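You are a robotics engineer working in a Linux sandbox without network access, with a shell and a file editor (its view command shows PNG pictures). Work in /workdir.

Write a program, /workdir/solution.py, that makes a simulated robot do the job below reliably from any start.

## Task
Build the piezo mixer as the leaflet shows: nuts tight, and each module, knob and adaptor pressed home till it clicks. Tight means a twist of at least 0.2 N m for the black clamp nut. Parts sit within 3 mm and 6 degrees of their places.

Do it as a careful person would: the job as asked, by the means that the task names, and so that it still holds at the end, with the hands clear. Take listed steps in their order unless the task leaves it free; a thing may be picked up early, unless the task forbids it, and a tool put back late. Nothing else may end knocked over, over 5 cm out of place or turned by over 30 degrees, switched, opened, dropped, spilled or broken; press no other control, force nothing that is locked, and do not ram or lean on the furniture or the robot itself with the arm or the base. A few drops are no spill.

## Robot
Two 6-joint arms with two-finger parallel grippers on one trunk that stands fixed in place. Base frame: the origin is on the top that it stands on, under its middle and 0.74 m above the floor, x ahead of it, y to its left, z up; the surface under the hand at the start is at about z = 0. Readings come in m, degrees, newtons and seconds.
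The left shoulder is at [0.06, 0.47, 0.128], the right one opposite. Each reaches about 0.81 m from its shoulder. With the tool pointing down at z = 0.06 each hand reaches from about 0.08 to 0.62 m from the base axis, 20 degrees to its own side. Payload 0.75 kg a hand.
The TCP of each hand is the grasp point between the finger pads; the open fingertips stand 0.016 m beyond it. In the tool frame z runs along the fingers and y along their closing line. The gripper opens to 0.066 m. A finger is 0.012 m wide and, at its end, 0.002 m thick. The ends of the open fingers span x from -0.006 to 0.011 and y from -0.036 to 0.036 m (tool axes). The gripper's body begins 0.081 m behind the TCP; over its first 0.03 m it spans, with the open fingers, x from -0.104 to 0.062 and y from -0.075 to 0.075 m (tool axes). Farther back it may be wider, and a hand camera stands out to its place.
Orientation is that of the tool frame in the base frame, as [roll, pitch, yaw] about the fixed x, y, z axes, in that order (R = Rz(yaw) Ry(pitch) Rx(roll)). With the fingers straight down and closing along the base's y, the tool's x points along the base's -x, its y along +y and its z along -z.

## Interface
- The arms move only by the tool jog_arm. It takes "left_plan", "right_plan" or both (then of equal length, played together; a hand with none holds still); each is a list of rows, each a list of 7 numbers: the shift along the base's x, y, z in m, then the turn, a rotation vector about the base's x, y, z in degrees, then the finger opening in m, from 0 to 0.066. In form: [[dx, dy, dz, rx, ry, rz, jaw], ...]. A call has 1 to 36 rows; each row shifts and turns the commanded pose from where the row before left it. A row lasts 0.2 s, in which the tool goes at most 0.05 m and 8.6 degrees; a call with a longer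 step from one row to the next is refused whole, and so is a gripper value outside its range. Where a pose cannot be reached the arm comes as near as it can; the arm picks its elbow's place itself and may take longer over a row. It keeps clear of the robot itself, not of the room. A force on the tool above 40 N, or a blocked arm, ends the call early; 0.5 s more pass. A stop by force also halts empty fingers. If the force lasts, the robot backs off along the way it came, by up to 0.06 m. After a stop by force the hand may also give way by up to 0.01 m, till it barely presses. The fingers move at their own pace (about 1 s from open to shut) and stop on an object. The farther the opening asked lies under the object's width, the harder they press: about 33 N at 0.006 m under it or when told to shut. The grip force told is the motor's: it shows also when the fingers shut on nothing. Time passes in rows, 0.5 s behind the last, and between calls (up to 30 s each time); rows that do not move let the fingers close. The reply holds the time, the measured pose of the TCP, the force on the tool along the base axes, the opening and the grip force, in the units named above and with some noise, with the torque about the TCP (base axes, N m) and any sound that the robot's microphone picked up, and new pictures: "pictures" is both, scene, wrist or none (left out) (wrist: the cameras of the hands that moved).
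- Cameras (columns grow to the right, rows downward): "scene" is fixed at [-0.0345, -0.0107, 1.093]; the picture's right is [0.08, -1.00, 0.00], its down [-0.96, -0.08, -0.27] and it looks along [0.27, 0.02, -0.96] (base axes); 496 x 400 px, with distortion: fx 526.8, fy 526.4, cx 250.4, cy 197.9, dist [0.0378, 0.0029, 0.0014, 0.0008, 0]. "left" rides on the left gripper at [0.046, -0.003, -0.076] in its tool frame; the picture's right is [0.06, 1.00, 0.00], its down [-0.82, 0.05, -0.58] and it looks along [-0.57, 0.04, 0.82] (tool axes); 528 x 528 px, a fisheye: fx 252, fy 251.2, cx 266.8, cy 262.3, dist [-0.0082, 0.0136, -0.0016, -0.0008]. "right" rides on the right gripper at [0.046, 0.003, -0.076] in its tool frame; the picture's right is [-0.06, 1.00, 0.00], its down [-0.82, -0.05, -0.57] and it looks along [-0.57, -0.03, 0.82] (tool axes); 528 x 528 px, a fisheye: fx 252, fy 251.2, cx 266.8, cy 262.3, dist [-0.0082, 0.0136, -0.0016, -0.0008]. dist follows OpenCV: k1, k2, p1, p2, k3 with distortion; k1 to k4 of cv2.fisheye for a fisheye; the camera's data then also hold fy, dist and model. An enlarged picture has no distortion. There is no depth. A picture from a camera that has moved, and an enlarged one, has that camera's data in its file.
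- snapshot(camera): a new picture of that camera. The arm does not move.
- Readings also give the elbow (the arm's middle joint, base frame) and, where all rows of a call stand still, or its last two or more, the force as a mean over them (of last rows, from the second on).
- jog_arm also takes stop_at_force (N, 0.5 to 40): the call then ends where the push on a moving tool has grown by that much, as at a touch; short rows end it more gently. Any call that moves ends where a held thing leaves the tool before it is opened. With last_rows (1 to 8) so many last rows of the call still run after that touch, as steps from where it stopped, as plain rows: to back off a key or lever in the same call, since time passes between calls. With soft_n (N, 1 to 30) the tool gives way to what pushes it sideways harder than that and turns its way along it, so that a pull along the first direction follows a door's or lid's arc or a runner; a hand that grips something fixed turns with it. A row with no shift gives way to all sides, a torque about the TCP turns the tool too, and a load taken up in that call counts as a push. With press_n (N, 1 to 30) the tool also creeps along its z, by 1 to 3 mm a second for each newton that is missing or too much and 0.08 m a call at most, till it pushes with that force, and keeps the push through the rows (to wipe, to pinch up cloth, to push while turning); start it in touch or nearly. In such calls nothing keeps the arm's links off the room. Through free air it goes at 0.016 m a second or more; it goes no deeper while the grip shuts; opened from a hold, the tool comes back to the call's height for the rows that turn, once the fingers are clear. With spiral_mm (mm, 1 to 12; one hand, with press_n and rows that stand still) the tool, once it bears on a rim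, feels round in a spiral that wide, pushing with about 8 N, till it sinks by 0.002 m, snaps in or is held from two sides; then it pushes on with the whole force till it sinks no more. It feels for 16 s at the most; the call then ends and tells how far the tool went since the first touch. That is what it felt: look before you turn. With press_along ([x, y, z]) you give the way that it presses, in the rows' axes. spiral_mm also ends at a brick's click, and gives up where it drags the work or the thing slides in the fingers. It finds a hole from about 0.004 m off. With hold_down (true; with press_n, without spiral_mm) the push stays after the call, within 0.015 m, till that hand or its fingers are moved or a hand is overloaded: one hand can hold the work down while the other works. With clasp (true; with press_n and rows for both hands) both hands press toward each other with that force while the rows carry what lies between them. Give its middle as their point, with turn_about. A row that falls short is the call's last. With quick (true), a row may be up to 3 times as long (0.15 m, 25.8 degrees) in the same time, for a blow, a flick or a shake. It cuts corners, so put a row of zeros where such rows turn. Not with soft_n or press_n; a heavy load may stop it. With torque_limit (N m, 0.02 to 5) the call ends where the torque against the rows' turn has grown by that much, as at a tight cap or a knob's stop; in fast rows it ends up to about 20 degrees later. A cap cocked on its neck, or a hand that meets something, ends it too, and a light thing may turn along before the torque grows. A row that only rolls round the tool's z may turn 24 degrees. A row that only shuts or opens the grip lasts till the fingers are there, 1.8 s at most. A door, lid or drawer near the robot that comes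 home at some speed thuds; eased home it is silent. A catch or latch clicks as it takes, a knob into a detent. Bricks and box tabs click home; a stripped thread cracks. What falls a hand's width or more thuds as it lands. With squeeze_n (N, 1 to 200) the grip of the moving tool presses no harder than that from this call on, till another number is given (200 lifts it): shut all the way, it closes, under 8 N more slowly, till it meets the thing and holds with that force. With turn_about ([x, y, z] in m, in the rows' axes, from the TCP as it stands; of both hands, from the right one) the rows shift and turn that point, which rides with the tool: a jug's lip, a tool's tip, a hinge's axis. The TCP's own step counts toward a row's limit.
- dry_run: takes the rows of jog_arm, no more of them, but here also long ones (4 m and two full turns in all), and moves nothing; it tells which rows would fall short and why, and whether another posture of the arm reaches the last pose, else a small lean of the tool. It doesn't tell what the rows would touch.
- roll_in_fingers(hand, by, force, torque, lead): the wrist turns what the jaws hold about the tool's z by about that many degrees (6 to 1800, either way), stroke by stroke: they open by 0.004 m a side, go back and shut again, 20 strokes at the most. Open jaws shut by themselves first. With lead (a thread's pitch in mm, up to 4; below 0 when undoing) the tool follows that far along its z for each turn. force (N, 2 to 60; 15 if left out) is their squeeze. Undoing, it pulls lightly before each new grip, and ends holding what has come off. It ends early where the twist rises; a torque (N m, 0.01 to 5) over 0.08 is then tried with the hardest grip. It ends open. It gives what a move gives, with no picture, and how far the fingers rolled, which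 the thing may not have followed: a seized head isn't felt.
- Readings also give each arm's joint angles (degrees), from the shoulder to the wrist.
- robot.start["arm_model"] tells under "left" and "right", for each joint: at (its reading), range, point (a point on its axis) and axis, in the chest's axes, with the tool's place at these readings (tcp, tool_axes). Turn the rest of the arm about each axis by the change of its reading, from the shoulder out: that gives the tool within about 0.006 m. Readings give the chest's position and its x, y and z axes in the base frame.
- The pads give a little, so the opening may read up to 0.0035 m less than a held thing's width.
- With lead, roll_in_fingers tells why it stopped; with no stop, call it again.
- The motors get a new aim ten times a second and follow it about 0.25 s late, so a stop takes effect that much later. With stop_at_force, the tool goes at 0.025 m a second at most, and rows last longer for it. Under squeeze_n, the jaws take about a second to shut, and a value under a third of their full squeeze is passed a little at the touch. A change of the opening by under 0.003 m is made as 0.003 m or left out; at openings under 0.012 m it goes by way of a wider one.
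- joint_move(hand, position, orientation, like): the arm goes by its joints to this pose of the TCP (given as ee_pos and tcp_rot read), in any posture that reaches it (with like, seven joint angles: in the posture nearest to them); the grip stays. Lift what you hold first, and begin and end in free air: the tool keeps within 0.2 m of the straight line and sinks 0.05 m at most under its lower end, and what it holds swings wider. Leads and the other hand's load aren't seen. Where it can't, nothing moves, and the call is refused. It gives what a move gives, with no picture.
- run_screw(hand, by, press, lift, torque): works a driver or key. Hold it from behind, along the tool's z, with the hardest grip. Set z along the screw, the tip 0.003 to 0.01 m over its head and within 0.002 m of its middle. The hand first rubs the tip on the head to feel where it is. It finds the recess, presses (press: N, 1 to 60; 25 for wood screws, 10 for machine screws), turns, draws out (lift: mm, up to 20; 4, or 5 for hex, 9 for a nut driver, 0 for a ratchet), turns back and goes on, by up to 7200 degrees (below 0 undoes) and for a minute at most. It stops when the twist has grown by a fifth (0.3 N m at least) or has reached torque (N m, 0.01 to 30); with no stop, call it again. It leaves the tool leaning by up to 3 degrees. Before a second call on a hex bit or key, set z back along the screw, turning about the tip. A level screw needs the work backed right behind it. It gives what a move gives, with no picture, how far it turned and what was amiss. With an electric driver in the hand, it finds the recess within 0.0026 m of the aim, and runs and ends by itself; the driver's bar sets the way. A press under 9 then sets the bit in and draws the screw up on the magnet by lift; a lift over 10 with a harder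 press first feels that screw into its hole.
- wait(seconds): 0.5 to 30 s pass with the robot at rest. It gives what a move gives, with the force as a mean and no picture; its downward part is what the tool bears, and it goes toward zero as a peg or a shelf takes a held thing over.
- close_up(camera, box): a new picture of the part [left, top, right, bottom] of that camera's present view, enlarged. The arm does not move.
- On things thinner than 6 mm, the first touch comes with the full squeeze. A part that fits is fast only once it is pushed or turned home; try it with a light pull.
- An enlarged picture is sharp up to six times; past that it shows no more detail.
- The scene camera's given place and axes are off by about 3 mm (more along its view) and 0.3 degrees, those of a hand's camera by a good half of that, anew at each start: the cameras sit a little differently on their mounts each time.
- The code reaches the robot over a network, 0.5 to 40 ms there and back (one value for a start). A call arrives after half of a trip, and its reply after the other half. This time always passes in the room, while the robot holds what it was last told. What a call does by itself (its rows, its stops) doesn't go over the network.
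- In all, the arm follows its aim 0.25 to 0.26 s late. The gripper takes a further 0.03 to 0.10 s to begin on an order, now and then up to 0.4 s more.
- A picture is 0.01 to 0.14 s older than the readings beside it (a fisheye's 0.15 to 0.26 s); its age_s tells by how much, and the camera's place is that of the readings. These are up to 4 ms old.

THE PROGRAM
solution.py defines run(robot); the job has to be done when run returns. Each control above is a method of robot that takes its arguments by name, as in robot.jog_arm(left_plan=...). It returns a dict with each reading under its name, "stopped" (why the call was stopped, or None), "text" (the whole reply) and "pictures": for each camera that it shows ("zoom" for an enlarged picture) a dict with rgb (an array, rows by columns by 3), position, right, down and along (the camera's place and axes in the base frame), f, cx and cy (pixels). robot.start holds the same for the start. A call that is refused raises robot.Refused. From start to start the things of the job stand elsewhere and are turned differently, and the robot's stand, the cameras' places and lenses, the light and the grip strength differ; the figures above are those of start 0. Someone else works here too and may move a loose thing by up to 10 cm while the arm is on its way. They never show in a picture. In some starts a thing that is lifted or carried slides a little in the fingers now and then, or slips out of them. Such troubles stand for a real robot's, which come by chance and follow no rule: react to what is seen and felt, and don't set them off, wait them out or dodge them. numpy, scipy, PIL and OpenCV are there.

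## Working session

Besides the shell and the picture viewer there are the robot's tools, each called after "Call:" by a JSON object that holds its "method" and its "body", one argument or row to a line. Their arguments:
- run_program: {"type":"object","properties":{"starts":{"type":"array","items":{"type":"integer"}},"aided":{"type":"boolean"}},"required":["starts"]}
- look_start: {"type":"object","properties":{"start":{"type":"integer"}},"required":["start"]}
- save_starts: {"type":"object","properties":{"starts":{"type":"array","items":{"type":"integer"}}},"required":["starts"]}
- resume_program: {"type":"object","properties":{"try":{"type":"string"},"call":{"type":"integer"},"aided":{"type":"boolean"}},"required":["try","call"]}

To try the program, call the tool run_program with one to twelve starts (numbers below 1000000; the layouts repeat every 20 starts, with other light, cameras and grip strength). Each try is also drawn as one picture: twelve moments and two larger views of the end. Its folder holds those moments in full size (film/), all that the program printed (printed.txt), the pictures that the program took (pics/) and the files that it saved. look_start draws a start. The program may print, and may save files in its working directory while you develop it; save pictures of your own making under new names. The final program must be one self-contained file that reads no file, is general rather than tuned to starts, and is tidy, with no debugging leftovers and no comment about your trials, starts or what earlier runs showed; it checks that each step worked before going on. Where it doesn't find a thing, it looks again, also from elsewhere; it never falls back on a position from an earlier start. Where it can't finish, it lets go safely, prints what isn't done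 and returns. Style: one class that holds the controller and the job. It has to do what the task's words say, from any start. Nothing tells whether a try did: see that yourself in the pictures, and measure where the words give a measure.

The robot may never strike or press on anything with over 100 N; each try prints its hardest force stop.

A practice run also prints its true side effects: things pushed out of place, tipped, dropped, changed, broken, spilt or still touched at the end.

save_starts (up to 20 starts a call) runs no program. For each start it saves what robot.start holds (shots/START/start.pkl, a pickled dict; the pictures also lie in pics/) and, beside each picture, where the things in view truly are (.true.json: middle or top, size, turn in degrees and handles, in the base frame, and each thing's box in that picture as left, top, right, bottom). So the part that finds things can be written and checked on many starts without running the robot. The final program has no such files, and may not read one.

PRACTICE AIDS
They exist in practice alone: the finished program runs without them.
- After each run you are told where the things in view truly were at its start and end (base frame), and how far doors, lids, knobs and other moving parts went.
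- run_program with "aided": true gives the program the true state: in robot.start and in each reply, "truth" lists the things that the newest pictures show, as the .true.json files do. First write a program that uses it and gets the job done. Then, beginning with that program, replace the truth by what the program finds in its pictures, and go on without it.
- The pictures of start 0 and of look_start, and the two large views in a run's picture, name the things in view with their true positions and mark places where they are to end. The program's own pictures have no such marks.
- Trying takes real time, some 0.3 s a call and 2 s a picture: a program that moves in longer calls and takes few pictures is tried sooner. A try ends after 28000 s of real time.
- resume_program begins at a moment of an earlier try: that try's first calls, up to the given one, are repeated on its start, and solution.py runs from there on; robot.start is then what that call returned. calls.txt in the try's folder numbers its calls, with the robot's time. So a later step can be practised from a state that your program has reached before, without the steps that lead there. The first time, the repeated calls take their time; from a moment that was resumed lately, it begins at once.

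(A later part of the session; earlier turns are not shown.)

Call:
{"method": "run_program", "body": {
  "starts": [420,421,422,423,425,426,427,428,432,433,435,437],
  "aided": true
}}

```text
start 420: the program ran to its end; ended at 1842 s after 716 calls; force stops 0; side effects: none; picture: runs/049_start420/film.png
truly, at the start (base frame, m): locking bar middle [0.448, 0.01, 0.021], turned -90.0 degrees; red module middle [0.399, 0.361, 0.023], turned 120.0 degrees; yellow module middle [0.371, -0.155, 0.032], turned -94.0 degrees; green module middle [0.383, 0.23, 0.025], turned -92.0 degrees; blue module middle [0.376, -0.214, 0.025], turned -83.0 degrees; white module middle [0.496, 0.285, 0.019], turned 0.0 degrees; red gain knob middle [0.137, 0.221, 0.009], turned -92.0 degrees; yellow gain knob middle [0.209, 0.254, 0.018], turned 142.0 degrees; green gain knob middle [0.25, -0.299, 0.018], turned 130.0 degrees; blue gain knob middle [0.312, 0.194, 0.018], turned -51.0 degrees; white master knob middle [0.253, -0.378, 0.009], turned -55.0 degrees; gold jack adaptor middle [0.199, 0.076, 0.041], turned -88.0 degrees; gold jack adaptor middle [0.199, 0.032, 0.041], turned -89.0 degrees; gold jack adaptor middle [0.199, -0.012, 0.041], turned -91.0 degrees; gold jack adaptor middle [0.199, -0.056, 0.041], turned -91.0 degrees; black clamp nut middle [0.532, -0.345, 0.007], turned 4.0 degrees
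truly, at the end (base frame, m): locking bar middle [0.381, 0.01, 0.055], turned -90.0 degrees; red module middle [0.346, 0.082, 0.042], turned -89.0 degrees; yellow module middle [0.346, 0.046, 0.042], turned -89.0 degrees; green module middle [0.346, 0.01, 0.042], turned -90.0 degrees; blue module middle [0.345, -0.026, 0.042], turned -90.0 degrees; white module middle [0.345, -0.062, 0.042], turned -90.0 degrees; red gain knob middle [0.137, 0.221, 0.009], turned -92.0 degrees; yellow gain knob middle [0.209, 0.254, 0.018], turned 142.0 degrees; green gain knob middle [0.25, -0.299, 0.018], turned 130.0 degrees; blue gain knob middle [0.301, 0.206, 0.018], turned -124.0 degrees; white master knob middle [0.253, -0.378, 0.009], turned -55.0 degrees; gold jack adaptor middle [0.199, 0.076, 0.041], turned -88.0 degrees; gold jack adaptor middle [0.199, 0.032, 0.041], turned -89.0 degrees; gold jack adaptor middle [0.199, -0.012, 0.041], turned -91.0 degrees; gold jack adaptor middle [0.199, -0.056, 0.041], turned -91.0 degrees; black clamp nut middle [0.532, -0.345, 0.007], turned 4.0 degrees
Trying again: test drop.
Trying again: test drop.
Trying again: test drop.
Trying again: test drop.
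Trying again: test drop.
end calls 716 t 1841 cpu 202 rss 166 left {'clamp nut': ['left', 'right'], 'knob': ['red', 'yellow', 'green', 'blue', 'white'], 'adaptor': ['IN 1', 'IN 2', 'IN 3', 'IN 4']}

start 421: the program ran to its end; ended at 1646 s after 661 calls; force stops 0; side effects: none; picture: runs/049_start421/film.png
truly, at the start (base frame, m): locking bar middle [0.398, 0.01, 0.021], turned -90.0 degrees; red module middle [0.365, 0.334, 0.025], turned 104.0 degrees; yellow module middle [0.32, -0.155, 0.032], turned -94.0 degrees; green module middle [0.32, 0.245, 0.032], turned -88.0 degrees; blue module middle [0.321, -0.22, 0.032], turned -90.0 degrees; white module middle [0.342, 0.174, 0.025], turned -80.0 degrees; red gain knob middle [0.251, 0.202, 0.018], turned -157.0 degrees; yellow gain knob middle [0.265, 0.287, 0.018], turned 91.0 degrees; green gain knob middle [0.121, -0.194, 0.018], turned -93.0 degrees; blue gain knob middle [0.13, 0.275, 0.018], turned 21.0 degrees; white master knob middle [0.189, -0.202, 0.018], turned 99.0 degrees; gold jack adaptor middle [0.149, 0.076, 0.041], turned -88.0 degrees; gold jack adaptor middle [0.149, 0.032, 0.041], turned -89.0 degrees; gold jack adaptor middle [0.149, -0.012, 0.041], turned -91.0 degrees; gold jack adaptor middle [0.149, -0.056, 0.041], turned -91.0 degrees; black clamp nut middle [0.411, -0.274, 0.016], turned 110.0 degrees
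truly, at the end (base frame, m): locking bar middle [0.325, 0.014, 0.055], turned -87.0 degrees; red module middle [0.287, 0.085, 0.042], turned -88.0 degrees; yellow module middle [0.289, 0.049, 0.042], turned -88.0 degrees; green module middle [0.29, 0.013, 0.042], turned -88.0 degrees; blue module middle [0.291, -0.023, 0.042], turned -88.0 degrees; white module middle [0.293, -0.059, 0.042], turned -88.0 degrees; red gain knob middle [0.251, 0.202, 0.018], turned -157.0 degrees; yellow gain knob middle [0.265, 0.287, 0.018], turned 91.0 degrees; green gain knob middle [0.121, -0.194, 0.018], turned -93.0 degrees; blue gain knob middle [0.13, 0.275, 0.018], turned 21.0 degrees; white master knob middle [0.189, -0.202, 0.018], turned 99.0 degrees; gold jack adaptor middle [0.149, 0.076, 0.041], turned -88.0 degrees; gold jack adaptor middle [0.149, 0.032, 0.041], turned -89.0 degrees; gold jack adaptor middle [0.149, -0.012, 0.041], turned -91.0 degrees; gold jack adaptor middle [0.149, -0.056, 0.041], turned -91.0 degrees; black clamp nut middle [0.411, -0.274, 0.016], turned 110.0 degrees
Trying again: test drop.
Trying again: the module slipped out of the left hand.
Trying again: test drop.
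Trying again: test drop.
Trying again: test drop.
Trying again: the module slipped out of the left hand.
Trying again: the left hand stopped: out of reach.
Trying again: the module slipped out of the right hand.
Trying again: test drop.
Trying again: the fingers met something on their way to the locking bar.
Trying again: the left hand stopped: out of reach.
Trying again: the fingers met something on their way to the locking bar.
end calls 661 t 1646 cpu 175 rss 166 left {'clamp nut': ['left', 'right'], 'knob': ['red', 'yellow', 'green', 'blue', 'white'], 'adaptor': ['IN 1', 'IN 2', 'IN 3', 'IN 4']}

start 422: the program ran to its end; ended at 3002 s after 981 calls; force stops 0; side effects: none; picture: runs/049_start422/film.png
truly, at the start (base frame, m): locking bar middle [0.448, -0.04, 0.021], turned -90.0 degrees; red module middle [0.356, 0.331, 0.02], turned 72.0 degrees; yellow module middle [0.512, -0.373, 0.023], turned 9.0 degrees; green module middle [0.37, 0.195, 0.032], turned -88.0 degrees; blue module middle [0.42, -0.217, 0.025], turned 35.0 degrees; white module middle [0.463, 0.266, 0.025], turned 118.0 degrees; red gain knob middle [0.319, 0.119, 0.018], turned -34.0 degrees; yellow gain knob middle [0.192, 0.349, 0.009], turned -40.0 degrees; green gain knob middle [0.232, -0.366, 0.018], turned -14.0 degrees; blue gain knob middle [0.189, 0.204, 0.018], turned -179.0 degrees; white master knob middle [0.249, -0.326, 0.018], turned 81.0 degrees; gold jack adaptor middle [0.199, 0.026, 0.041], turned -88.0 degrees; gold jack adaptor middle [0.199, -0.018, 0.041], turned -89.0 degrees; gold jack adaptor middle [0.199, -0.062, 0.041], turned -91.0 degrees; gold jack adaptor middle [0.199, -0.106, 0.041], turned -91.0 degrees; black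 clamp nut middle [0.555, -0.305, 0.007], turned -86.0 degrees
truly, at the end (base frame, m): locking bar middle [0.45, -0.04, 0.021], turned -88.0 degrees; red module middle [0.356, 0.321, 0.022], turned -23.0 degrees; yellow module middle [0.426, -0.101, 0.055], turned -71.0 degrees; green module middle [0.345, -0.04, 0.042], turned -90.0 degrees; blue module middle [0.42, -0.217, 0.025], turned 35.0 degrees; white module middle [0.463, 0.266, 0.025], turned 118.0 degrees; red gain knob middle [0.319, 0.119, 0.018], turned -34.0 degrees; yellow gain knob middle [0.192, 0.349, 0.009], turned -40.0 degrees; green gain knob middle [0.232, -0.366, 0.018], turned -14.0 degrees; blue gain knob middle [0.189, 0.204, 0.018], turned -179.0 degrees; white master knob middle [0.249, -0.326, 0.018], turned 81.0 degrees; gold jack adaptor middle [0.199, 0.026, 0.041], turned -88.0 degrees; gold jack adaptor middle [0.199, -0.018, 0.041], turned -89.0 degrees; gold jack adaptor middle [0.199, -0.062, 0.041], turned -91.0 degrees; gold jack adaptor middle [0.199, -0.106, 0.041], turned -91.0 degrees; black clamp nut middle [0.555, -0.305, 0.007], turned -86.0 degrees
Trying again: test drop.
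Trying again: test drop.
Trying again: test drop.
Giving up: CAP
end calls 981 t 3002 cpu 378 rss 168 left {'module': ['red', 'yellow', 'blue', 'white'], 'locking bar': ['only'], 'clamp nut': ['left', 'right'], 'knob': ['red', 'yellow', 'green', 'blue', 'white'], 'adaptor': ['IN 1', 'IN 2', 'IN 3', 'IN 4']}

start 423: the program ran to its end; ended at 2240 s after 905 calls; force stops 0; side effects: none; picture: runs/049_start423/film.png
truly, at the start (base frame, m): locking bar middle [0.498, -0.04, 0.021], turned -90.0 degrees; red module middle [0.461, 0.283, 0.025], turned 43.0 degrees; yellow module middle [0.421, -0.205, 0.032], turned -94.0 degrees; green module middle [0.42, 0.195, 0.032], turned -88.0 degrees; blue module middle [0.491, -0.313, 0.025], turned -67.0 degrees; white module middle [0.42, 0.13, 0.032], turned -86.0 degrees; red gain knob middle [0.298, 0.141, 0.018], turned 58.0 degrees; yellow gain knob middle [0.161, 0.232, 0.009], turned -79.0 degrees; green gain knob middle [0.26, -0.438, 0.009], turned 114.0 degrees; blue gain knob middle [0.274, 0.259, 0.018], turned 125.0 degrees; white master knob middle [0.257, -0.308, 0.018], turned 118.0 degrees; gold jack adaptor middle [0.249, 0.026, 0.041], turned -88.0 degrees; gold jack adaptor middle [0.249, -0.018, 0.041], turned -89.0 degrees; gold jack adaptor middle [0.249, -0.062, 0.041], turned -91.0 degrees; gold jack adaptor middle [0.249, -0.106, 0.041], turned -91.0 degrees; black clamp nut middle [0.51, -0.217, 0.016], turned -16.0 degrees
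truly, at the end (base frame, m): locking bar middle [0.459, -0.054, 0.015], turned -90.0 degrees; red module middle [0.396, 0.032, 0.042], turned -90.0 degrees; yellow module middle [0.396, -0.004, 0.042], turned -89.0 degrees; green module middle [0.396, -0.04, 0.042], turned -90.0 degrees; blue module middle [0.395, -0.076, 0.042], turned -90.0 degrees; white module middle [0.395, -0.112, 0.042], turned -90.0 degrees; red gain knob middle [0.298, 0.141, 0.018], turned 58.0 degrees; yellow gain knob middle [0.161, 0.232, 0.009], turned -79.0 degrees; green gain knob middle [0.26, -0.438, 0.009], turned 114.0 degrees; blue gain knob middle [0.274, 0.259, 0.018], turned 125.0 degrees; white master knob middle [0.257, -0.308, 0.018], turned 118.0 degrees; gold jack adaptor middle [0.249, 0.026, 0.041], turned -88.0 degrees; gold jack adaptor middle [0.249, -0.018, 0.041], turned -89.0 degrees; gold jack adaptor middle [0.249, -0.062, 0.041], turned -91.0 degrees; gold jack adaptor middle [0.249, -0.106, 0.041], turned -91.0 degrees; black clamp nut middle [0.51, -0.217, 0.016], turned -16.0 degrees
Trying again: test drop.
Trying again: test drop.
Trying again: test drop.
Trying again: the module slipped out of the left hand.
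Trying again: test drop.
Trying again: the module is not quite home.
Trying again: the module is not where it had been.
Trying again: test drop.
Trying again: the locking bar is not where it had been.
Trying again: the fingers did not close well on the locking bar.
Trying again: the locking bar is not where it had been.
Trying again: no hand can get at the locking bar.
end calls 905 t 2240 cpu 243 rss 166 left {'locking bar': ['only'], 'clamp nut': ['left', 'right'], 'knob': ['red', 'yellow', 'green', 'blue', 'white'], 'adaptor': ['IN 1', 'IN 2', 'IN 3', 'IN 4']}

start 425: the program ran to its end; ended at 1556 s after 616 calls; force stops 0; side effects: none; picture: runs/049_start425/film.png
truly, at the start (base frame, m): locking bar middle [0.448, -0.04, 0.021], turned -90.0 degrees; red module middle [0.379, 0.239, 0.025], turned 12.0 degrees; yellow module middle [0.407, -0.237, 0.025], turned 161.0 degrees; green module middle [0.485, 0.223, 0.023], turned -32.0 degrees; blue module middle [0.448, -0.407, 0.021], turned -147.0 degrees; white module middle [0.367, 0.144, 0.025], turned -73.0 degrees; red gain knob middle [0.187, 0.284, 0.018], turned -80.0 degrees; yellow gain knob middle [0.293, 0.195, 0.018], turned 92.0 degrees; green gain knob middle [0.191, -0.29, 0.018], turned -150.0 degrees; blue gain knob middle [0.223, 0.356, 0.009], turned 110.0 degrees; white master knob middle [0.225, -0.247, 0.018], turned -31.0 degrees; gold jack adaptor middle [0.199, 0.026, 0.041], turned -88.0 degrees; gold jack adaptor middle [0.199, -0.018, 0.041], turned -89.0 degrees; gold jack adaptor middle [0.199, -0.062, 0.041], turned -91.0 degrees; gold jack adaptor middle [0.199, -0.106, 0.041], turned -91.0 degrees; black clamp nut middle [0.484, -0.289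, 0.009], turned -47.0 degrees
truly, at the end (base frame, m): locking bar middle [0.38, -0.041, 0.055], turned -90.0 degrees; red module middle [0.346, 0.032, 0.042], turned -90.0 degrees; yellow module middle [0.346, -0.004, 0.042], turned -90.0 degrees; green module middle [0.346, -0.04, 0.042], turned -90.0 degrees; blue module middle [0.345, -0.076, 0.042], turned -90.0 degrees; white module middle [0.345, -0.112, 0.042], turned -90.0 degrees; red gain knob middle [0.187, 0.284, 0.018], turned -80.0 degrees; yellow gain knob middle [0.306, 0.188, 0.018], turned 85.0 degrees; green gain knob middle [0.191, -0.29, 0.018], turned -150.0 degrees; blue gain knob middle [0.223, 0.356, 0.009], turned 110.0 degrees; white master knob middle [0.225, -0.247, 0.018], turned -31.0 degrees; gold jack adaptor middle [0.199, 0.026, 0.041], turned -88.0 degrees; gold jack adaptor middle [0.199, -0.018, 0.041], turned -89.0 degrees; gold jack adaptor middle [0.199, -0.062, 0.041], turned -91.0 degrees; gold jack adaptor middle [0.199, -0.106, 0.041], turned -91.0 degrees; black clamp nut middle [0.494, -0.291, 0.007], turned -42.0 degrees
Trying again: test drop.
Trying again: test drop.
Trying again: test drop.
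Trying again: test drop.
Trying again: test drop.
end calls 616 t 1556 cpu 166 rss 166 left {'clamp nut': ['left', 'right'], 'knob': ['red', 'yellow', 'green', 'blue', 'white'], 'adaptor': ['IN 1', 'IN 2', 'IN 3', 'IN 4']}

start 426: the program ran to its end; ended at 1426 s after 568 calls; force stops 0; side effects: none; picture: runs/049_start426/film.png
truly, at the start (base frame, m): locking bar middle [0.498, 0.01, 0.021], turned -90.0 degrees; red module middle [0.491, 0.307, 0.025], turned -91.0 degrees; yellow module middle [0.435, -0.225, 0.025], turned 171.0 degrees; green module middle [0.443, 0.388, 0.016], turned -58.0 degrees; blue module middle [0.541, -0.316, 0.023], turned 55.0 degrees; white module middle [0.42, 0.18, 0.032], turned -86.0 degrees; red gain knob middle [0.217, 0.22, 0.018], turned 61.0 degrees; yellow gain knob middle [0.25, 0.341, 0.018], turned -91.0 degrees; green gain knob middle [0.4, -0.378, 0.009], turned 14.0 degrees; blue gain knob middle [0.3, 0.256, 0.018], turned 29.0 degrees; white master knob middle [0.275, -0.226, 0.018], turned -79.0 degrees; gold jack adaptor middle [0.249, 0.076, 0.041], turned -88.0 degrees; gold jack adaptor middle [0.249, 0.032, 0.041], turned -89.0 degrees; gold jack adaptor middle [0.249, -0.012, 0.041], turned -91.0 degrees; gold jack adaptor middle [0.249, -0.056, 0.041], turned -91.0 degrees; black clamp nut middle [0.444, -0.34, 0.009], turned -75.0 degrees
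truly, at the end (base frame, m): locking bar middle [0.431, 0.01, 0.055], turned -90.0 degrees; red module middle [0.396, 0.082, 0.042], turned -90.0 degrees; yellow module middle [0.396, 0.046, 0.042], turned -90.0 degrees; green module middle [0.395, 0.01, 0.042], turned -90.0 degrees; blue module middle [0.395, -0.026, 0.042], turned -90.0 degrees; white module middle [0.395, -0.062, 0.042], turned -90.0 degrees; red gain knob middle [0.242, 0.175, 0.018], turned 62.0 degrees; yellow gain knob middle [0.25, 0.341, 0.018], turned -91.0 degrees; green gain knob middle [0.4, -0.378, 0.009], turned 14.0 degrees; blue gain knob middle [0.3, 0.256, 0.018], turned 29.0 degrees; white master knob middle [0.275, -0.226, 0.018], turned -79.0 degrees; gold jack adaptor middle [0.249, 0.076, 0.041], turned -88.0 degrees; gold jack adaptor middle [0.249, 0.032, 0.041], turned -89.0 degrees; gold jack adaptor middle [0.249, -0.012, 0.041], turned -91.0 degrees; gold jack adaptor middle [0.249, -0.056, 0.041], turned -91.0 degrees; black clamp nut middle [0.444, -0.34, 0.009], turned -75.0 degrees
Trying again: test drop.
Trying again: test drop.
Trying again: the module slipped out of the right hand.
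Trying again: test drop.
Trying again: test drop.
end calls 568 t 1426 cpu 158 rss 166 left {'clamp nut': ['left', 'right'], 'knob': ['red', 'yellow', 'green', 'blue', 'white'], 'adaptor': ['IN 1', 'IN 2', 'IN 3', 'IN 4']}

start 427: the program ran to its end; ended at 3004 s after 902 calls; force stops 0; side effects: none; picture: runs/049_start427/film.png
truly, at the start (base frame, m): locking bar middle [0.498, 0.01, 0.021], turned -90.0 degrees; red module middle [0.47, 0.401, 0.016], turned 98.0 degrees; yellow module middle [0.42, -0.155, 0.032], turned -94.0 degrees; green module middle [0.523, 0.271, 0.025], turned -103.0 degrees; blue module middle [0.421, -0.22, 0.032], turned -90.0 degrees; white module middle [0.42, 0.18, 0.032], turned -86.0 degrees; red gain knob middle [0.058, 0.112, 0.009], turned -84.0 degrees; yellow gain knob middle [0.256, 0.217, 0.018], turned 136.0 degrees; green gain knob middle [0.328, -0.145, 0.018], turned -71.0 degrees; blue gain knob middle [0.307, 0.385, 0.009], turned -22.0 degrees; white master knob middle [0.404, -0.411, 0.009], turned -154.0 degrees; gold jack adaptor middle [0.249, 0.076, 0.041], turned -88.0 degrees; gold jack adaptor middle [0.249, 0.032, 0.041], turned -89.0 degrees; gold jack adaptor middle [0.249, -0.012, 0.041], turned -91.0 degrees; gold jack adaptor middle [0.249, -0.056, 0.041], turned -91.0 degrees; black clamp nut middle [0.468, -0.339, 0.011], turned -82.0 degrees
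truly, at the end (base frame, m): locking bar middle [0.498, 0.01, 0.021], turned -90.0 degrees; red module middle [0.47, 0.401, 0.016], turned 98.0 degrees; yellow module middle [0.385, 0.044, 0.059], turned 96.0 degrees; green module middle [0.523, 0.271, 0.025], turned -103.0 degrees; blue module middle [0.395, -0.026, 0.042], turned -90.0 degrees; white module middle [0.362, 0.118, 0.068], turned -87.0 degrees; red gain knob middle [0.058, 0.112, 0.009], turned -84.0 degrees; yellow gain knob middle [0.256, 0.217, 0.018], turned 136.0 degrees; green gain knob middle [0.328, -0.145, 0.018], turned -71.0 degrees; blue gain knob middle [0.307, 0.385, 0.009], turned -22.0 degrees; white master knob middle [0.404, -0.411, 0.009], turned -154.0 degrees; gold jack adaptor middle [0.249, 0.076, 0.041], turned -88.0 degrees; gold jack adaptor middle [0.249, 0.032, 0.041], turned -89.0 degrees; gold jack adaptor middle [0.249, -0.012, 0.041], turned -91.0 degrees; gold jack adaptor middle [0.249, -0.056, 0.041], turned -91.0 degrees; black clamp nut middle [0.468, -0.339, 0.011], turned -82.0 degrees
Trying again: test drop.
Trying again: the module is not where it had been.
Trying again: test drop.
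Trying again: test drop.
Giving up: CAP
end calls 902 t 3004 cpu 357 rss 166 left {'module': ['red', 'yellow', 'green', 'white'], 'locking bar': ['only'], 'clamp nut': ['left', 'right'], 'knob': ['red', 'yellow', 'green', 'blue', 'white'], 'adaptor': ['IN 1', 'IN 2', 'IN 3', 'IN 4']}

start 428: the program ran to its end; ended at 1821 s after 726 calls; force stops 0; side effects: none; picture: runs/049_start428/film.png
truly, at the start (base frame, m): locking bar middle [0.448, -0.04, 0.021], turned -90.0 degrees; red module middle [0.358, 0.358, 0.016], turned 116.0 degrees; yellow module middle [0.401, -0.252, 0.025], turned -145.0 degrees; green module middle [0.396, 0.19, 0.025], turned -79.0 degrees; blue module middle [0.442, -0.413, 0.021], turned -169.0 degrees; white module middle [0.449, 0.263, 0.025], turned -67.0 degrees; red gain knob middle [0.278, 0.314, 0.009], turned 175.0 degrees; yellow gain knob middle [0.1, 0.245, 0.009], turned -44.0 degrees; green gain knob middle [0.258, -0.224, 0.018], turned 74.0 degrees; blue gain knob middle [0.205, 0.166, 0.018], turned 160.0 degrees; white master knob middle [0.195, -0.23, 0.018], turned 85.0 degrees; gold jack adaptor middle [0.199, 0.026, 0.041], turned -88.0 degrees; gold jack adaptor middle [0.199, -0.018, 0.041], turned -89.0 degrees; gold jack adaptor middle [0.199, -0.062, 0.041], turned -91.0 degrees; gold jack adaptor middle [0.199, -0.106, 0.041], turned -91.0 degrees; black clamp nut middle [0.357, -0.389, 0.009], turned -152.0 degrees
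truly, at the end (base frame, m): locking bar middle [0.381, -0.04, 0.055], turned -90.0 degrees; red module middle [0.346, 0.032, 0.042], turned -90.0 degrees; yellow module middle [0.346, -0.004, 0.042], turned -90.0 degrees; green module middle [0.346, -0.04, 0.042], turned -90.0 degrees; blue module middle [0.345, -0.076, 0.042], turned -90.0 degrees; white module middle [0.345, -0.112, 0.042], turned -90.0 degrees; red gain knob middle [0.278, 0.314, 0.009], turned 175.0 degrees; yellow gain knob middle [0.1, 0.245, 0.009], turned -44.0 degrees; green gain knob middle [0.258, -0.224, 0.018], turned 74.0 degrees; blue gain knob middle [0.205, 0.166, 0.018], turned 160.0 degrees; white master knob middle [0.195, -0.23, 0.018], turned 85.0 degrees; gold jack adaptor middle [0.199, 0.026, 0.041], turned -88.0 degrees; gold jack adaptor middle [0.199, -0.018, 0.041], turned -89.0 degrees; gold jack adaptor middle [0.199, -0.062, 0.041], turned -91.0 degrees; gold jack adaptor middle [0.199, -0.106, 0.041], turned -91.0 degrees; mixer case middle [0.325, -0.04, 0.043], turned -90.0 degrees
Trying again: test drop.
Trying again: test drop.
Trying again: test drop.
Trying again: test drop.
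Trying again: test drop.
end calls 726 t 1821 cpu 200 rss 172 left {'clamp nut': ['left', 'right'], 'knob': ['red', 'yellow', 'green', 'blue', 'white'], 'adaptor': ['IN 1', 'IN 2', 'IN 3', 'IN 4']}

start 432: the program ran to its end; ended at 3003 s after 955 calls; force stops 0; side effects: none; picture: runs/049_start432/film.png
truly, at the start (base frame, m): locking bar middle [0.448, -0.04, 0.021], turned -90.0 degrees; red module middle [0.416, 0.34, 0.016], turned -149.0 degrees; yellow module middle [0.371, -0.205, 0.032], turned -94.0 degrees; green module middle [0.37, 0.195, 0.032], turned -88.0 degrees; blue module middle [0.396, -0.403, 0.016], turned -92.0 degrees; white module middle [0.37, 0.13, 0.032], turned -86.0 degrees; red gain knob middle [0.25, 0.119, 0.018], turned -176.0 degrees; yellow gain knob middle [0.175, 0.247, 0.018], turned -125.0 degrees; green gain knob middle [0.24, -0.291, 0.018], turned -120.0 degrees; blue gain knob middle [0.314, 0.364, 0.009], turned -179.0 degrees; white master knob middle [0.332, -0.322, 0.018], turned 4.0 degrees; gold jack adaptor middle [0.199, 0.026, 0.041], turned -88.0 degrees; gold jack adaptor middle [0.199, -0.018, 0.041], turned -89.0 degrees; gold jack adaptor middle [0.199, -0.062, 0.041], turned -91.0 degrees; gold jack adaptor middle [0.199, -0.106, 0.041], turned -91.0 degrees; black clamp nut middle [0.405, -0.303, 0.016], turned 25.0 degrees
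truly, at the end (base frame, m): locking bar middle [0.448, -0.04, 0.021], turned -90.0 degrees; red module middle [0.416, 0.34, 0.016], turned -149.0 degrees; yellow module middle [0.346, -0.004, 0.042], turned -90.0 degrees; green module middle [0.346, -0.04, 0.042], turned -90.0 degrees; blue module middle [0.185, 0.009, 0.06], turned -112.0 degrees; white module middle [0.385, 0.106, 0.032], turned -97.0 degrees; red gain knob middle [0.25, 0.119, 0.018], turned -176.0 degrees; yellow gain knob middle [0.175, 0.247, 0.018], turned -125.0 degrees; green gain knob middle [0.24, -0.291, 0.018], turned -120.0 degrees; blue gain knob middle [0.314, 0.364, 0.009], turned -179.0 degrees; white master knob middle [0.332, -0.322, 0.018], turned 4.0 degrees; gold jack adaptor middle [0.199, 0.026, 0.041], turned -88.0 degrees; gold jack adaptor middle [0.199, -0.019, 0.041], turned -87.0 degrees; gold jack adaptor middle [0.199, -0.062, 0.041], turned -91.0 degrees; gold jack adaptor middle [0.199, -0.106, 0.041], turned -91.0 degrees; black clamp nut middle [0.405, -0.303, 0.016], turned 25.0 degrees
Trying again: test drop.
Trying again: test drop.
Trying again: test drop.
Trying again: test drop.
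Giving up: CAP
end calls 955 t 3003 cpu 362 rss 170 left {'module': ['red', 'blue', 'white'], 'locking bar': ['only'], 'clamp nut': ['left', 'right'], 'knob': ['red', 'yellow', 'green', 'blue', 'white'], 'adaptor': ['IN 1', 'IN 2', 'IN 3', 'IN 4']}

start 433: the program ran to its end; ended at 1662 s after 657 calls; force stops 0; side effects: none; picture: runs/049_start433/film.png
truly, at the start (base frame, m): locking bar middle [0.448, -0.04, 0.021], turned -90.0 degrees; red module middle [0.374, 0.305, 0.023], turned 65.0 degrees; yellow module middle [0.414, -0.244, 0.025], turned -153.0 degrees; green module middle [0.465, 0.226, 0.025], turned 76.0 degrees; blue module middle [0.489, -0.363, 0.021], turned -29.0 degrees; white module middle [0.37, 0.13, 0.032], turned -86.0 degrees; red gain knob middle [0.181, 0.259, 0.018], turned -62.0 degrees; yellow gain knob middle [0.302, 0.235, 0.018], turned -125.0 degrees; green gain knob middle [0.298, -0.4, 0.009], turned -175.0 degrees; blue gain knob middle [0.295, 0.128, 0.018], turned -97.0 degrees; white master knob middle [0.211, -0.331, 0.018], turned 50.0 degrees; gold jack adaptor middle [0.199, 0.026, 0.041], turned -88.0 degrees; gold jack adaptor middle [0.199, -0.018, 0.041], turned -89.0 degrees; gold jack adaptor middle [0.199, -0.062, 0.041], turned -91.0 degrees; gold jack adaptor middle [0.199, -0.106, 0.041], turned -91.0 degrees; black clamp nut middle [0.368, -0.33, 0.016], turned -178.0 degrees
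truly, at the end (base frame, m): locking bar middle [0.381, -0.041, 0.055], turned -90.0 degrees; red module middle [0.346, 0.032, 0.042], turned -90.0 degrees; yellow module middle [0.346, -0.004, 0.042], turned -90.0 degrees; green module middle [0.346, -0.04, 0.042], turned -90.0 degrees; blue module middle [0.345, -0.076, 0.042], turned -90.0 degrees; white module middle [0.345, -0.112, 0.042], turned -90.0 degrees; red gain knob middle [0.181, 0.259, 0.018], turned -62.0 degrees; yellow gain knob middle [0.307, 0.232, 0.018], turned -121.0 degrees; blue gain knob middle [0.295, 0.128, 0.018], turned -97.0 degrees; white master knob middle [0.211, -0.331, 0.018], turned 50.0 degrees; gold jack adaptor middle [0.199, 0.026, 0.041], turned -88.0 degrees; gold jack adaptor middle [0.199, -0.018, 0.041], turned -89.0 degrees; gold jack adaptor middle [0.199, -0.062, 0.041], turned -91.0 degrees; gold jack adaptor middle [0.199, -0.106, 0.041], turned -91.0 degrees; mixer case middle [0.325, -0.04, 0.043], turned -90.0 degrees; mixer kit board middle [0.315, -0.04, 0.019], turned -90.0 degrees
Trying again: test drop.
Trying again: test drop.
Trying again: test drop.
Trying again: test drop.
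Trying again: the module is not where it had been.
Trying again: test drop.
Trying again: no hand can get at the locking bar.
Trying again: no hand can get at the locking bar.
Trying again: no hand can get at the locking bar.
end calls 657 t 1662 cpu 187 rss 166 left {'clamp nut': ['left', 'right'], 'knob': ['red', 'yellow', 'green', 'blue', 'white'], 'adaptor': ['IN 1', 'IN 2', 'IN 3', 'IN 4']}

start 435: the program ran to its end; ended at 3001 s after 1006 calls; force stops 0; side effects: mx white is still touched; picture: runs/049_start435/film.png
truly, at the start (base frame, m): locking bar middle [0.398, 0.01, 0.021], turned -90.0 degrees; red module middle [0.366, 0.387, 0.016], turned 95.0 degrees; yellow module middle [0.32, -0.155, 0.032], turned -94.0 degrees; green module middle [0.371, 0.167, 0.025], turned -91.0 degrees; blue module middle [0.414, -0.364, 0.016], turned -63.0 degrees; white module middle [0.397, 0.294, 0.025], turned 175.0 degrees; red gain knob middle [0.265, 0.333, 0.018], turned -139.0 degrees; yellow gain knob middle [0.129, 0.26, 0.018], turned -145.0 degrees; green gain knob middle [0.123, -0.224, 0.018], turned 35.0 degrees; blue gain knob middle [0.122, 0.298, 0.018], turned 72.0 degrees; white master knob middle [0.201, -0.343, 0.009], turned -179.0 degrees; gold jack adaptor middle [0.149, 0.076, 0.041], turned -88.0 degrees; gold jack adaptor middle [0.149, 0.032, 0.041], turned -89.0 degrees; gold jack adaptor middle [0.149, -0.012, 0.041], turned -91.0 degrees; gold jack adaptor middle [0.149, -0.056, 0.041], turned -91.0 degrees; black clamp nut middle [0.317, -0.314, 0.016], turned -69.0 degrees
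truly, at the end (base frame, m): locking bar middle [0.399, 0.012, 0.021], turned -95.0 degrees; red module middle [0.296, 0.08, 0.042], turned -90.0 degrees; yellow module middle [0.049, -0.097, 0.023], turned -59.0 degrees; green module middle [0.296, 0.008, 0.042], turned -90.0 degrees; blue module middle [0.407, -0.127, 0.027], turned 107.0 degrees; white module middle [0.397, 0.295, 0.076], turned 174.0 degrees; red gain knob middle [0.265, 0.333, 0.018], turned -139.0 degrees; yellow gain knob middle [0.129, 0.26, 0.018], turned -145.0 degrees; green gain knob middle [0.123, -0.224, 0.018], turned 35.0 degrees; blue gain knob middle [0.122, 0.298, 0.018], turned 72.0 degrees; white master knob middle [0.201, -0.343, 0.009], turned -179.0 degrees; gold jack adaptor middle [0.149, 0.076, 0.041], turned -88.0 degrees; gold jack adaptor middle [0.149, 0.032, 0.041], turned -89.0 degrees; gold jack adaptor middle [0.149, -0.012, 0.041], turned -91.0 degrees; gold jack adaptor middle [0.149, -0.056, 0.041], turned -91.0 degrees; black clamp nut middle [0.317, -0.314, 0.016], turned -69.0 degrees
Trying again: test drop.
Trying again: test drop.
Trying again: test drop.
Trying again: test drop.
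Giving up: CAP
end calls 1006 t 3001 cpu 337 rss 170 left {'module': ['blue', 'white'], 'locking bar': ['only'], 'clamp nut': ['left', 'right'], 'knob': ['red', 'yellow', 'green', 'blue', 'white'], 'adaptor': ['IN 1', 'IN 2', 'IN 3', 'IN 4']}

start 437: the program ran to its end; ended at 1876 s after 721 calls; force stops 0; side effects: none; picture: runs/049_start437/film.png
truly, at the start (base frame, m): locking bar middle [0.448, -0.04, 0.021], turned -90.0 degrees; red module middle [0.37, 0.26, 0.032], turned -86.0 degrees; yellow module middle [0.363, -0.243, 0.025], turned -1.0 degrees; green module middle [0.401, 0.346, 0.016], turned -127.0 degrees; blue module middle [0.473, -0.312, 0.025], turned -133.0 degrees; white module middle [0.356, 0.15, 0.025], turned -110.0 degrees; red gain knob middle [0.272, 0.337, 0.009], turned 104.0 degrees; yellow gain knob middle [0.261, 0.29, 0.018], turned -29.0 degrees; green gain knob middle [0.316, -0.329, 0.018], turned -173.0 degrees; blue gain knob middle [0.259, 0.23, 0.018], turned 23.0 degrees; white master knob middle [0.271, -0.35, 0.018], turned 127.0 degrees; gold jack adaptor middle [0.199, 0.026, 0.041], turned -88.0 degrees; gold jack adaptor middle [0.199, -0.018, 0.041], turned -89.0 degrees; gold jack adaptor middle [0.199, -0.062, 0.041], turned -91.0 degrees; gold jack adaptor middle [0.199, -0.106, 0.041], turned -91.0 degrees; black clamp nut middle [0.382, -0.371, 0.016], turned -124.0 degrees
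truly, at the end (base frame, m): locking bar middle [0.381, -0.041, 0.055], turned -90.0 degrees; red module middle [0.346, 0.032, 0.042], turned -90.0 degrees; yellow module middle [0.346, -0.004, 0.042], turned -90.0 degrees; green module middle [0.345, -0.04, 0.042], turned -90.0 degrees; blue module middle [0.345, -0.076, 0.042], turned -90.0 degrees; white module middle [0.345, -0.112, 0.042], turned -90.0 degrees; red gain knob middle [0.272, 0.337, 0.009], turned 104.0 degrees; yellow gain knob middle [0.261, 0.29, 0.018], turned -29.0 degrees; blue gain knob middle [0.259, 0.23, 0.018], turned 23.0 degrees; gold jack adaptor middle [0.199, 0.026, 0.041], turned -88.0 degrees; gold jack adaptor middle [0.199, -0.018, 0.041], turned -89.0 degrees; gold jack adaptor middle [0.199, -0.062, 0.041], turned -91.0 degrees; gold jack adaptor middle [0.199, -0.106, 0.041], turned -91.0 degrees; black clamp nut middle [0.382, -0.371, 0.016], turned -124.0 degrees; black clamp nut middle [0.2, -0.244, 0.016], turned -171.0 degrees; mixer case middle [0.325, -0.04, 0.043], turned -90.0 degrees
Trying again: test drop.
Trying again: test drop.
Trying again: test drop.
Trying again: test drop.
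Trying again: the module slipped out of the right hand.
Trying again: test drop.
end calls 721 t 1876 cpu 192 rss 166 left {'clamp nut': ['left', 'right'], 'knob': ['red', 'yellow', 'green', 'blue', 'white'], 'adaptor': ['IN 1', 'IN 2', 'IN 3', 'IN 4']}
```

```bash
cd /workdir; for d in runs/049_*; do echo "== ${d#runs/049_start}"; grep -h "^DROP\|^TRUTH" $d/log.txt | cut -c1-110 | paste - - | sed 's/ module//g; s/TRUTH [a-z]*/->/; s/DROP //' | cut -c1-150; done; python - <<'EOF'
import glob,cv2,numpy as np
ims=[]
for n in (422,427,432,435):
    f=sorted(glob.glob(f'/workdir/runs/049_start{n}/film/*.png'))[-1]
    im=cv2.imread(f)[0:330,90:550].copy(); im=cv2.resize(im,None,fx=1.5,fy=1.5,interpolation=cv2.INTER_CUBIC)
    cv2.putText(im,str(n),(4,18),0,0.6,(0,255,255),2); ims.append(im)
cv2.imwrite('/workdir/tmp/m.png',np.vstack([np.hstack(ims[i:i+2]) for i in range(0,len(ims),2)]))
EOF
```

```text
== 420
yellow f 1.08 [20. 35. 51.] tilt 1	-> [22. 42. 11.] yaw -90.0 tilt 49 [0.029, 0.084]
green f 0.67 [ 20.  56. 110.] tilt 0	-> [22. 99. 25.] yaw -82.0 tilt 5 [0.044, 0.097]
red f 0.47 [ 49. 130.  86.] tilt 0	-> [ 14. 154. -20.] yaw -80.0 tilt 78 [0.004, 0.046]
blue f -0.08 [  51. -222.   34.] tilt 79	-> [  51. -226.  -20.] yaw -84.0 tilt 78 [0.004, 0.046]
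locking bar f 0.28 [111.  -2.  81.] tilt 1	-> bar [127.  -1. -25.] yaw -94.0 tilt 0 [0.015, 0.027]
== 421
blue f 0.07 [  47. -228.   81.] tilt 1	-> [  51. -229.  -13.] yaw -90.0 tilt 0 [0.009, 0.054]
green f 0.93 [21. -1. 65.] tilt 0	-> [28.  5. 23.] yaw -90.0 tilt 0 [0.045, 0.09]
yellow f -0.07 [  47. -162.   42.] tilt 0	-> [  51. -162.  -13.] yaw -94.0 tilt 0 [0.009, 0.054]
red f 0.29 [ 70. 213.  86.] tilt 1	-> [ 76. 228. -13.] yaw -17.0 tilt 0 [0.009, 0.054]
locking bar f 0.65 [ 64.  -1. 101.] tilt 1	-> bar [ 93.  -4. -31.] yaw -90.0 tilt 0 [0.009, 0.021]
== 422
yellow f 0.73 [ 63. -49.  87.] tilt 0	-> [101. -59.  10.] yaw -70.0 tilt 42 [0.008, 0.103]
green f 0.13 [ 51. 149.  86.] tilt 1	-> [ 50. 168. -13.] yaw -108.0 tilt 0 [0.009, 0.054]
red f 0.53 [-17. 319.  53.] tilt 47	-> [ 29. 363. -23.] yaw -23.0 tilt 81 [-0.004, 0.048]
== 423
yellow f 0.54 [ 52. -26.  98.] tilt 0	-> [ 54. -41.  23.] yaw -92.0 tilt 0 [0.045, 0.09]
green f 0.51 [ 37. 108.  96.] tilt 1	-> [ 33. 145. -14.] yaw -87.0 tilt 0 [0.009, 0.054]
white f 0.30 [-24. 115.  78.] tilt 1	-> [ 11. 144. -14.] yaw -89.0 tilt 0 [0.009, 0.054]
blue f 0.35 [-143.  -97.  104.] tilt 0	-> [-159. -107.  -12.] yaw -131.0 tilt 0 [0.009, 0.054]
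locking bar f 0.53 [ 69. -14.  89.] tilt 0	-> bar [ 82. -14. -31.] yaw -90.0 tilt 0 [0.009, 0.021]
== 425
yellow f 0.04 [  70. -206.   79.] tilt 78	-> [ 148. -220.  -19.] yaw 170.0 tilt 90 [0.009, 0.043]
red f 0.78 [-89. 238.  65.] tilt 18	-> [-35. 250. -13.] yaw -55.0 tilt 0 [0.009, 0.054]
green f 0.78 [10.  7. 92.] tilt 0	-> [-32.  40.  18.] yaw -56.0 tilt 73 [0.039, 0.087]
blue f 0.64 [  88. -286.   65.] tilt 23	-> [  84. -295.  -12.] yaw 154.0 tilt 0 [0.009, 0.054]
locking bar f 0.80 [57.  0. 92.] tilt 1	-> bar [103.  -3. -32.] yaw -90.0 tilt 180 [0.009, 0.021]
== 426
white f 0.02 [ 35. 176.  60.] tilt 0	-> [ 49. 169. -13.] yaw -86.0 tilt 0 [0.009, 0.054]
red f 0.28 [  5. 211.  53.] tilt 64	-> [ 27. 237. -21.] yaw -89.0 tilt 78 [0.004, 0.046]
yellow f 0.87 [-222.  -75.   73.] tilt 5	-> [-211.  -80.  -22.] yaw -74.0 tilt 0 [0.0, 0.045]
locking bar f 0.71 [ 66.  -2. 103.] tilt 0	-> bar [100.  -8. -31.] yaw -90.0 tilt 180 [0.009, 0.021]
== 427
blue f 1.10 [ 20. -35.  49.] tilt 0	-> [ 23. -41.  15.] yaw -90.0 tilt 26 [0.032, 0.088]
yellow f 0.69 [ 16. -18.  97.] tilt 0	-> [12. 36. 14.] yaw 96.0 tilt 170 [0.029, 0.089]
white f 0.37 [-54.  76.  78.] tilt 0	-> [-12. 111.  24.] yaw -87.0 tilt 0 [0.045, 0.09]
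== 428
blue f 0.61 [-185. -136.  122.] tilt 12	-> [-364. -208.  -29.] yaw -61.0 tilt 78 [-0.005, 0.037]
white f 0.23 [123. 221. 125.] tilt 74	-> [256. 261. -28.] yaw 72.0 tilt 78 [-0.005, 0.037]
green f 1.00 [-224.  109.   32.] tilt 0	-> [-226.  107.  -22.] yaw 2.0 tilt 0 [0.0, 0.045]
red f 0.67 [ 58. 244.  56.] tilt 24	-> [ 68. 291. -19.] yaw 57.0 tilt 78 [0.004, 0.046]
locking bar f 0.98 [56.  1. 66.] tilt 0	-> bar [55. -3. 10.] yaw -90.0 tilt 0 [0.049, 0.061]
== 432
yellow f 0.60 [ 46. -18.  95.] tilt 0	-> [ 48. -31.  23.] yaw -92.0 tilt 0 [0.045, 0.09]
green f 0.82 [27. 11. 91.] tilt 1	-> [38. -3. 15.] yaw -91.0 tilt 78 [0.04, 0.082]
white f 0.37 [-74. 143.  82.] tilt 0	-> [ 59. 149. -12.] yaw -97.0 tilt 180 [0.009, 0.054]
blue f 0.74 [-172.   73.   98.] tilt 9	-> [-141.   52.   13.] yaw -112.0 tilt 16 [0.026, 0.094]
== 433
blue f 0.61 [  98. -145.  116.] tilt 24	-> [ 120. -171.   -3.] yaw -64.0 tilt 26 [0.003, 0.081]
white f 0.88 [-228.  128.   63.] tilt 0	-> [-207.  131.  -22.] yaw -90.0 tilt 0 [0.0, 0.045]
green f 0.21 [-180.   99.   74.] tilt 1	-> [-215.  103.  -21.] yaw -5.0 tilt 0 [0.0, 0.045]
red f 0.37 [-39. 274.  44.] tilt 65	-> [-22. 306. -19.] yaw -87.0 tilt 78 [0.004, 0.046]
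locking bar f 0.98 [57.  1. 72.] tilt 1	-> bar [54. -1.  9.] yaw -90.0 tilt 0 [0.049, 0.061]
== 435
yellow f 0.35 [ 56. -68. 101.] tilt 1	-> [ 49. -48.  16.] yaw -103.0 tilt 78 [0.04, 0.082]
blue f 0.47 [123. -71.  95.] tilt 43	-> [ 127. -133.  -18.] yaw 107.0 tilt 123 [0.0, 0.053]
green f 1.00 [-58. 250.  41.] tilt 1	-> [-63. 252. -13.] yaw -27.0 tilt 0 [0.009, 0.054]
red f 0.35 [-29. 191.  96.] tilt 0	-> [-43. 208. -13.] yaw -45.0 tilt 0 [0.009, 0.054]
== 437
red f 0.86 [20. 71. 90.] tilt 0	-> [36. 55. 16.] yaw -73.0 tilt 73 [0.035, 0.087]
yellow f 1.05 [-123.  224.   41.] tilt 0	-> [-119.  217.  -12.] yaw -90.0 tilt 0 [0.009, 0.054]
green f 0.30 [ 80. 247.  93.] tilt 64	-> [101. 265. -21.] yaw -179.0 tilt 78 [0.004, 0.046]
white f 0.33 [ 12.  74. 107.] tilt 63	-> [-51.  93.  15.] yaw 156.0 tilt 83 [0.042, 0.081]
locking bar f 0.25 [115.   4.  78.] tilt 1	-> bar [128.  -1. -25.] yaw -89.0 tilt 0 [0.015, 0.027]
```

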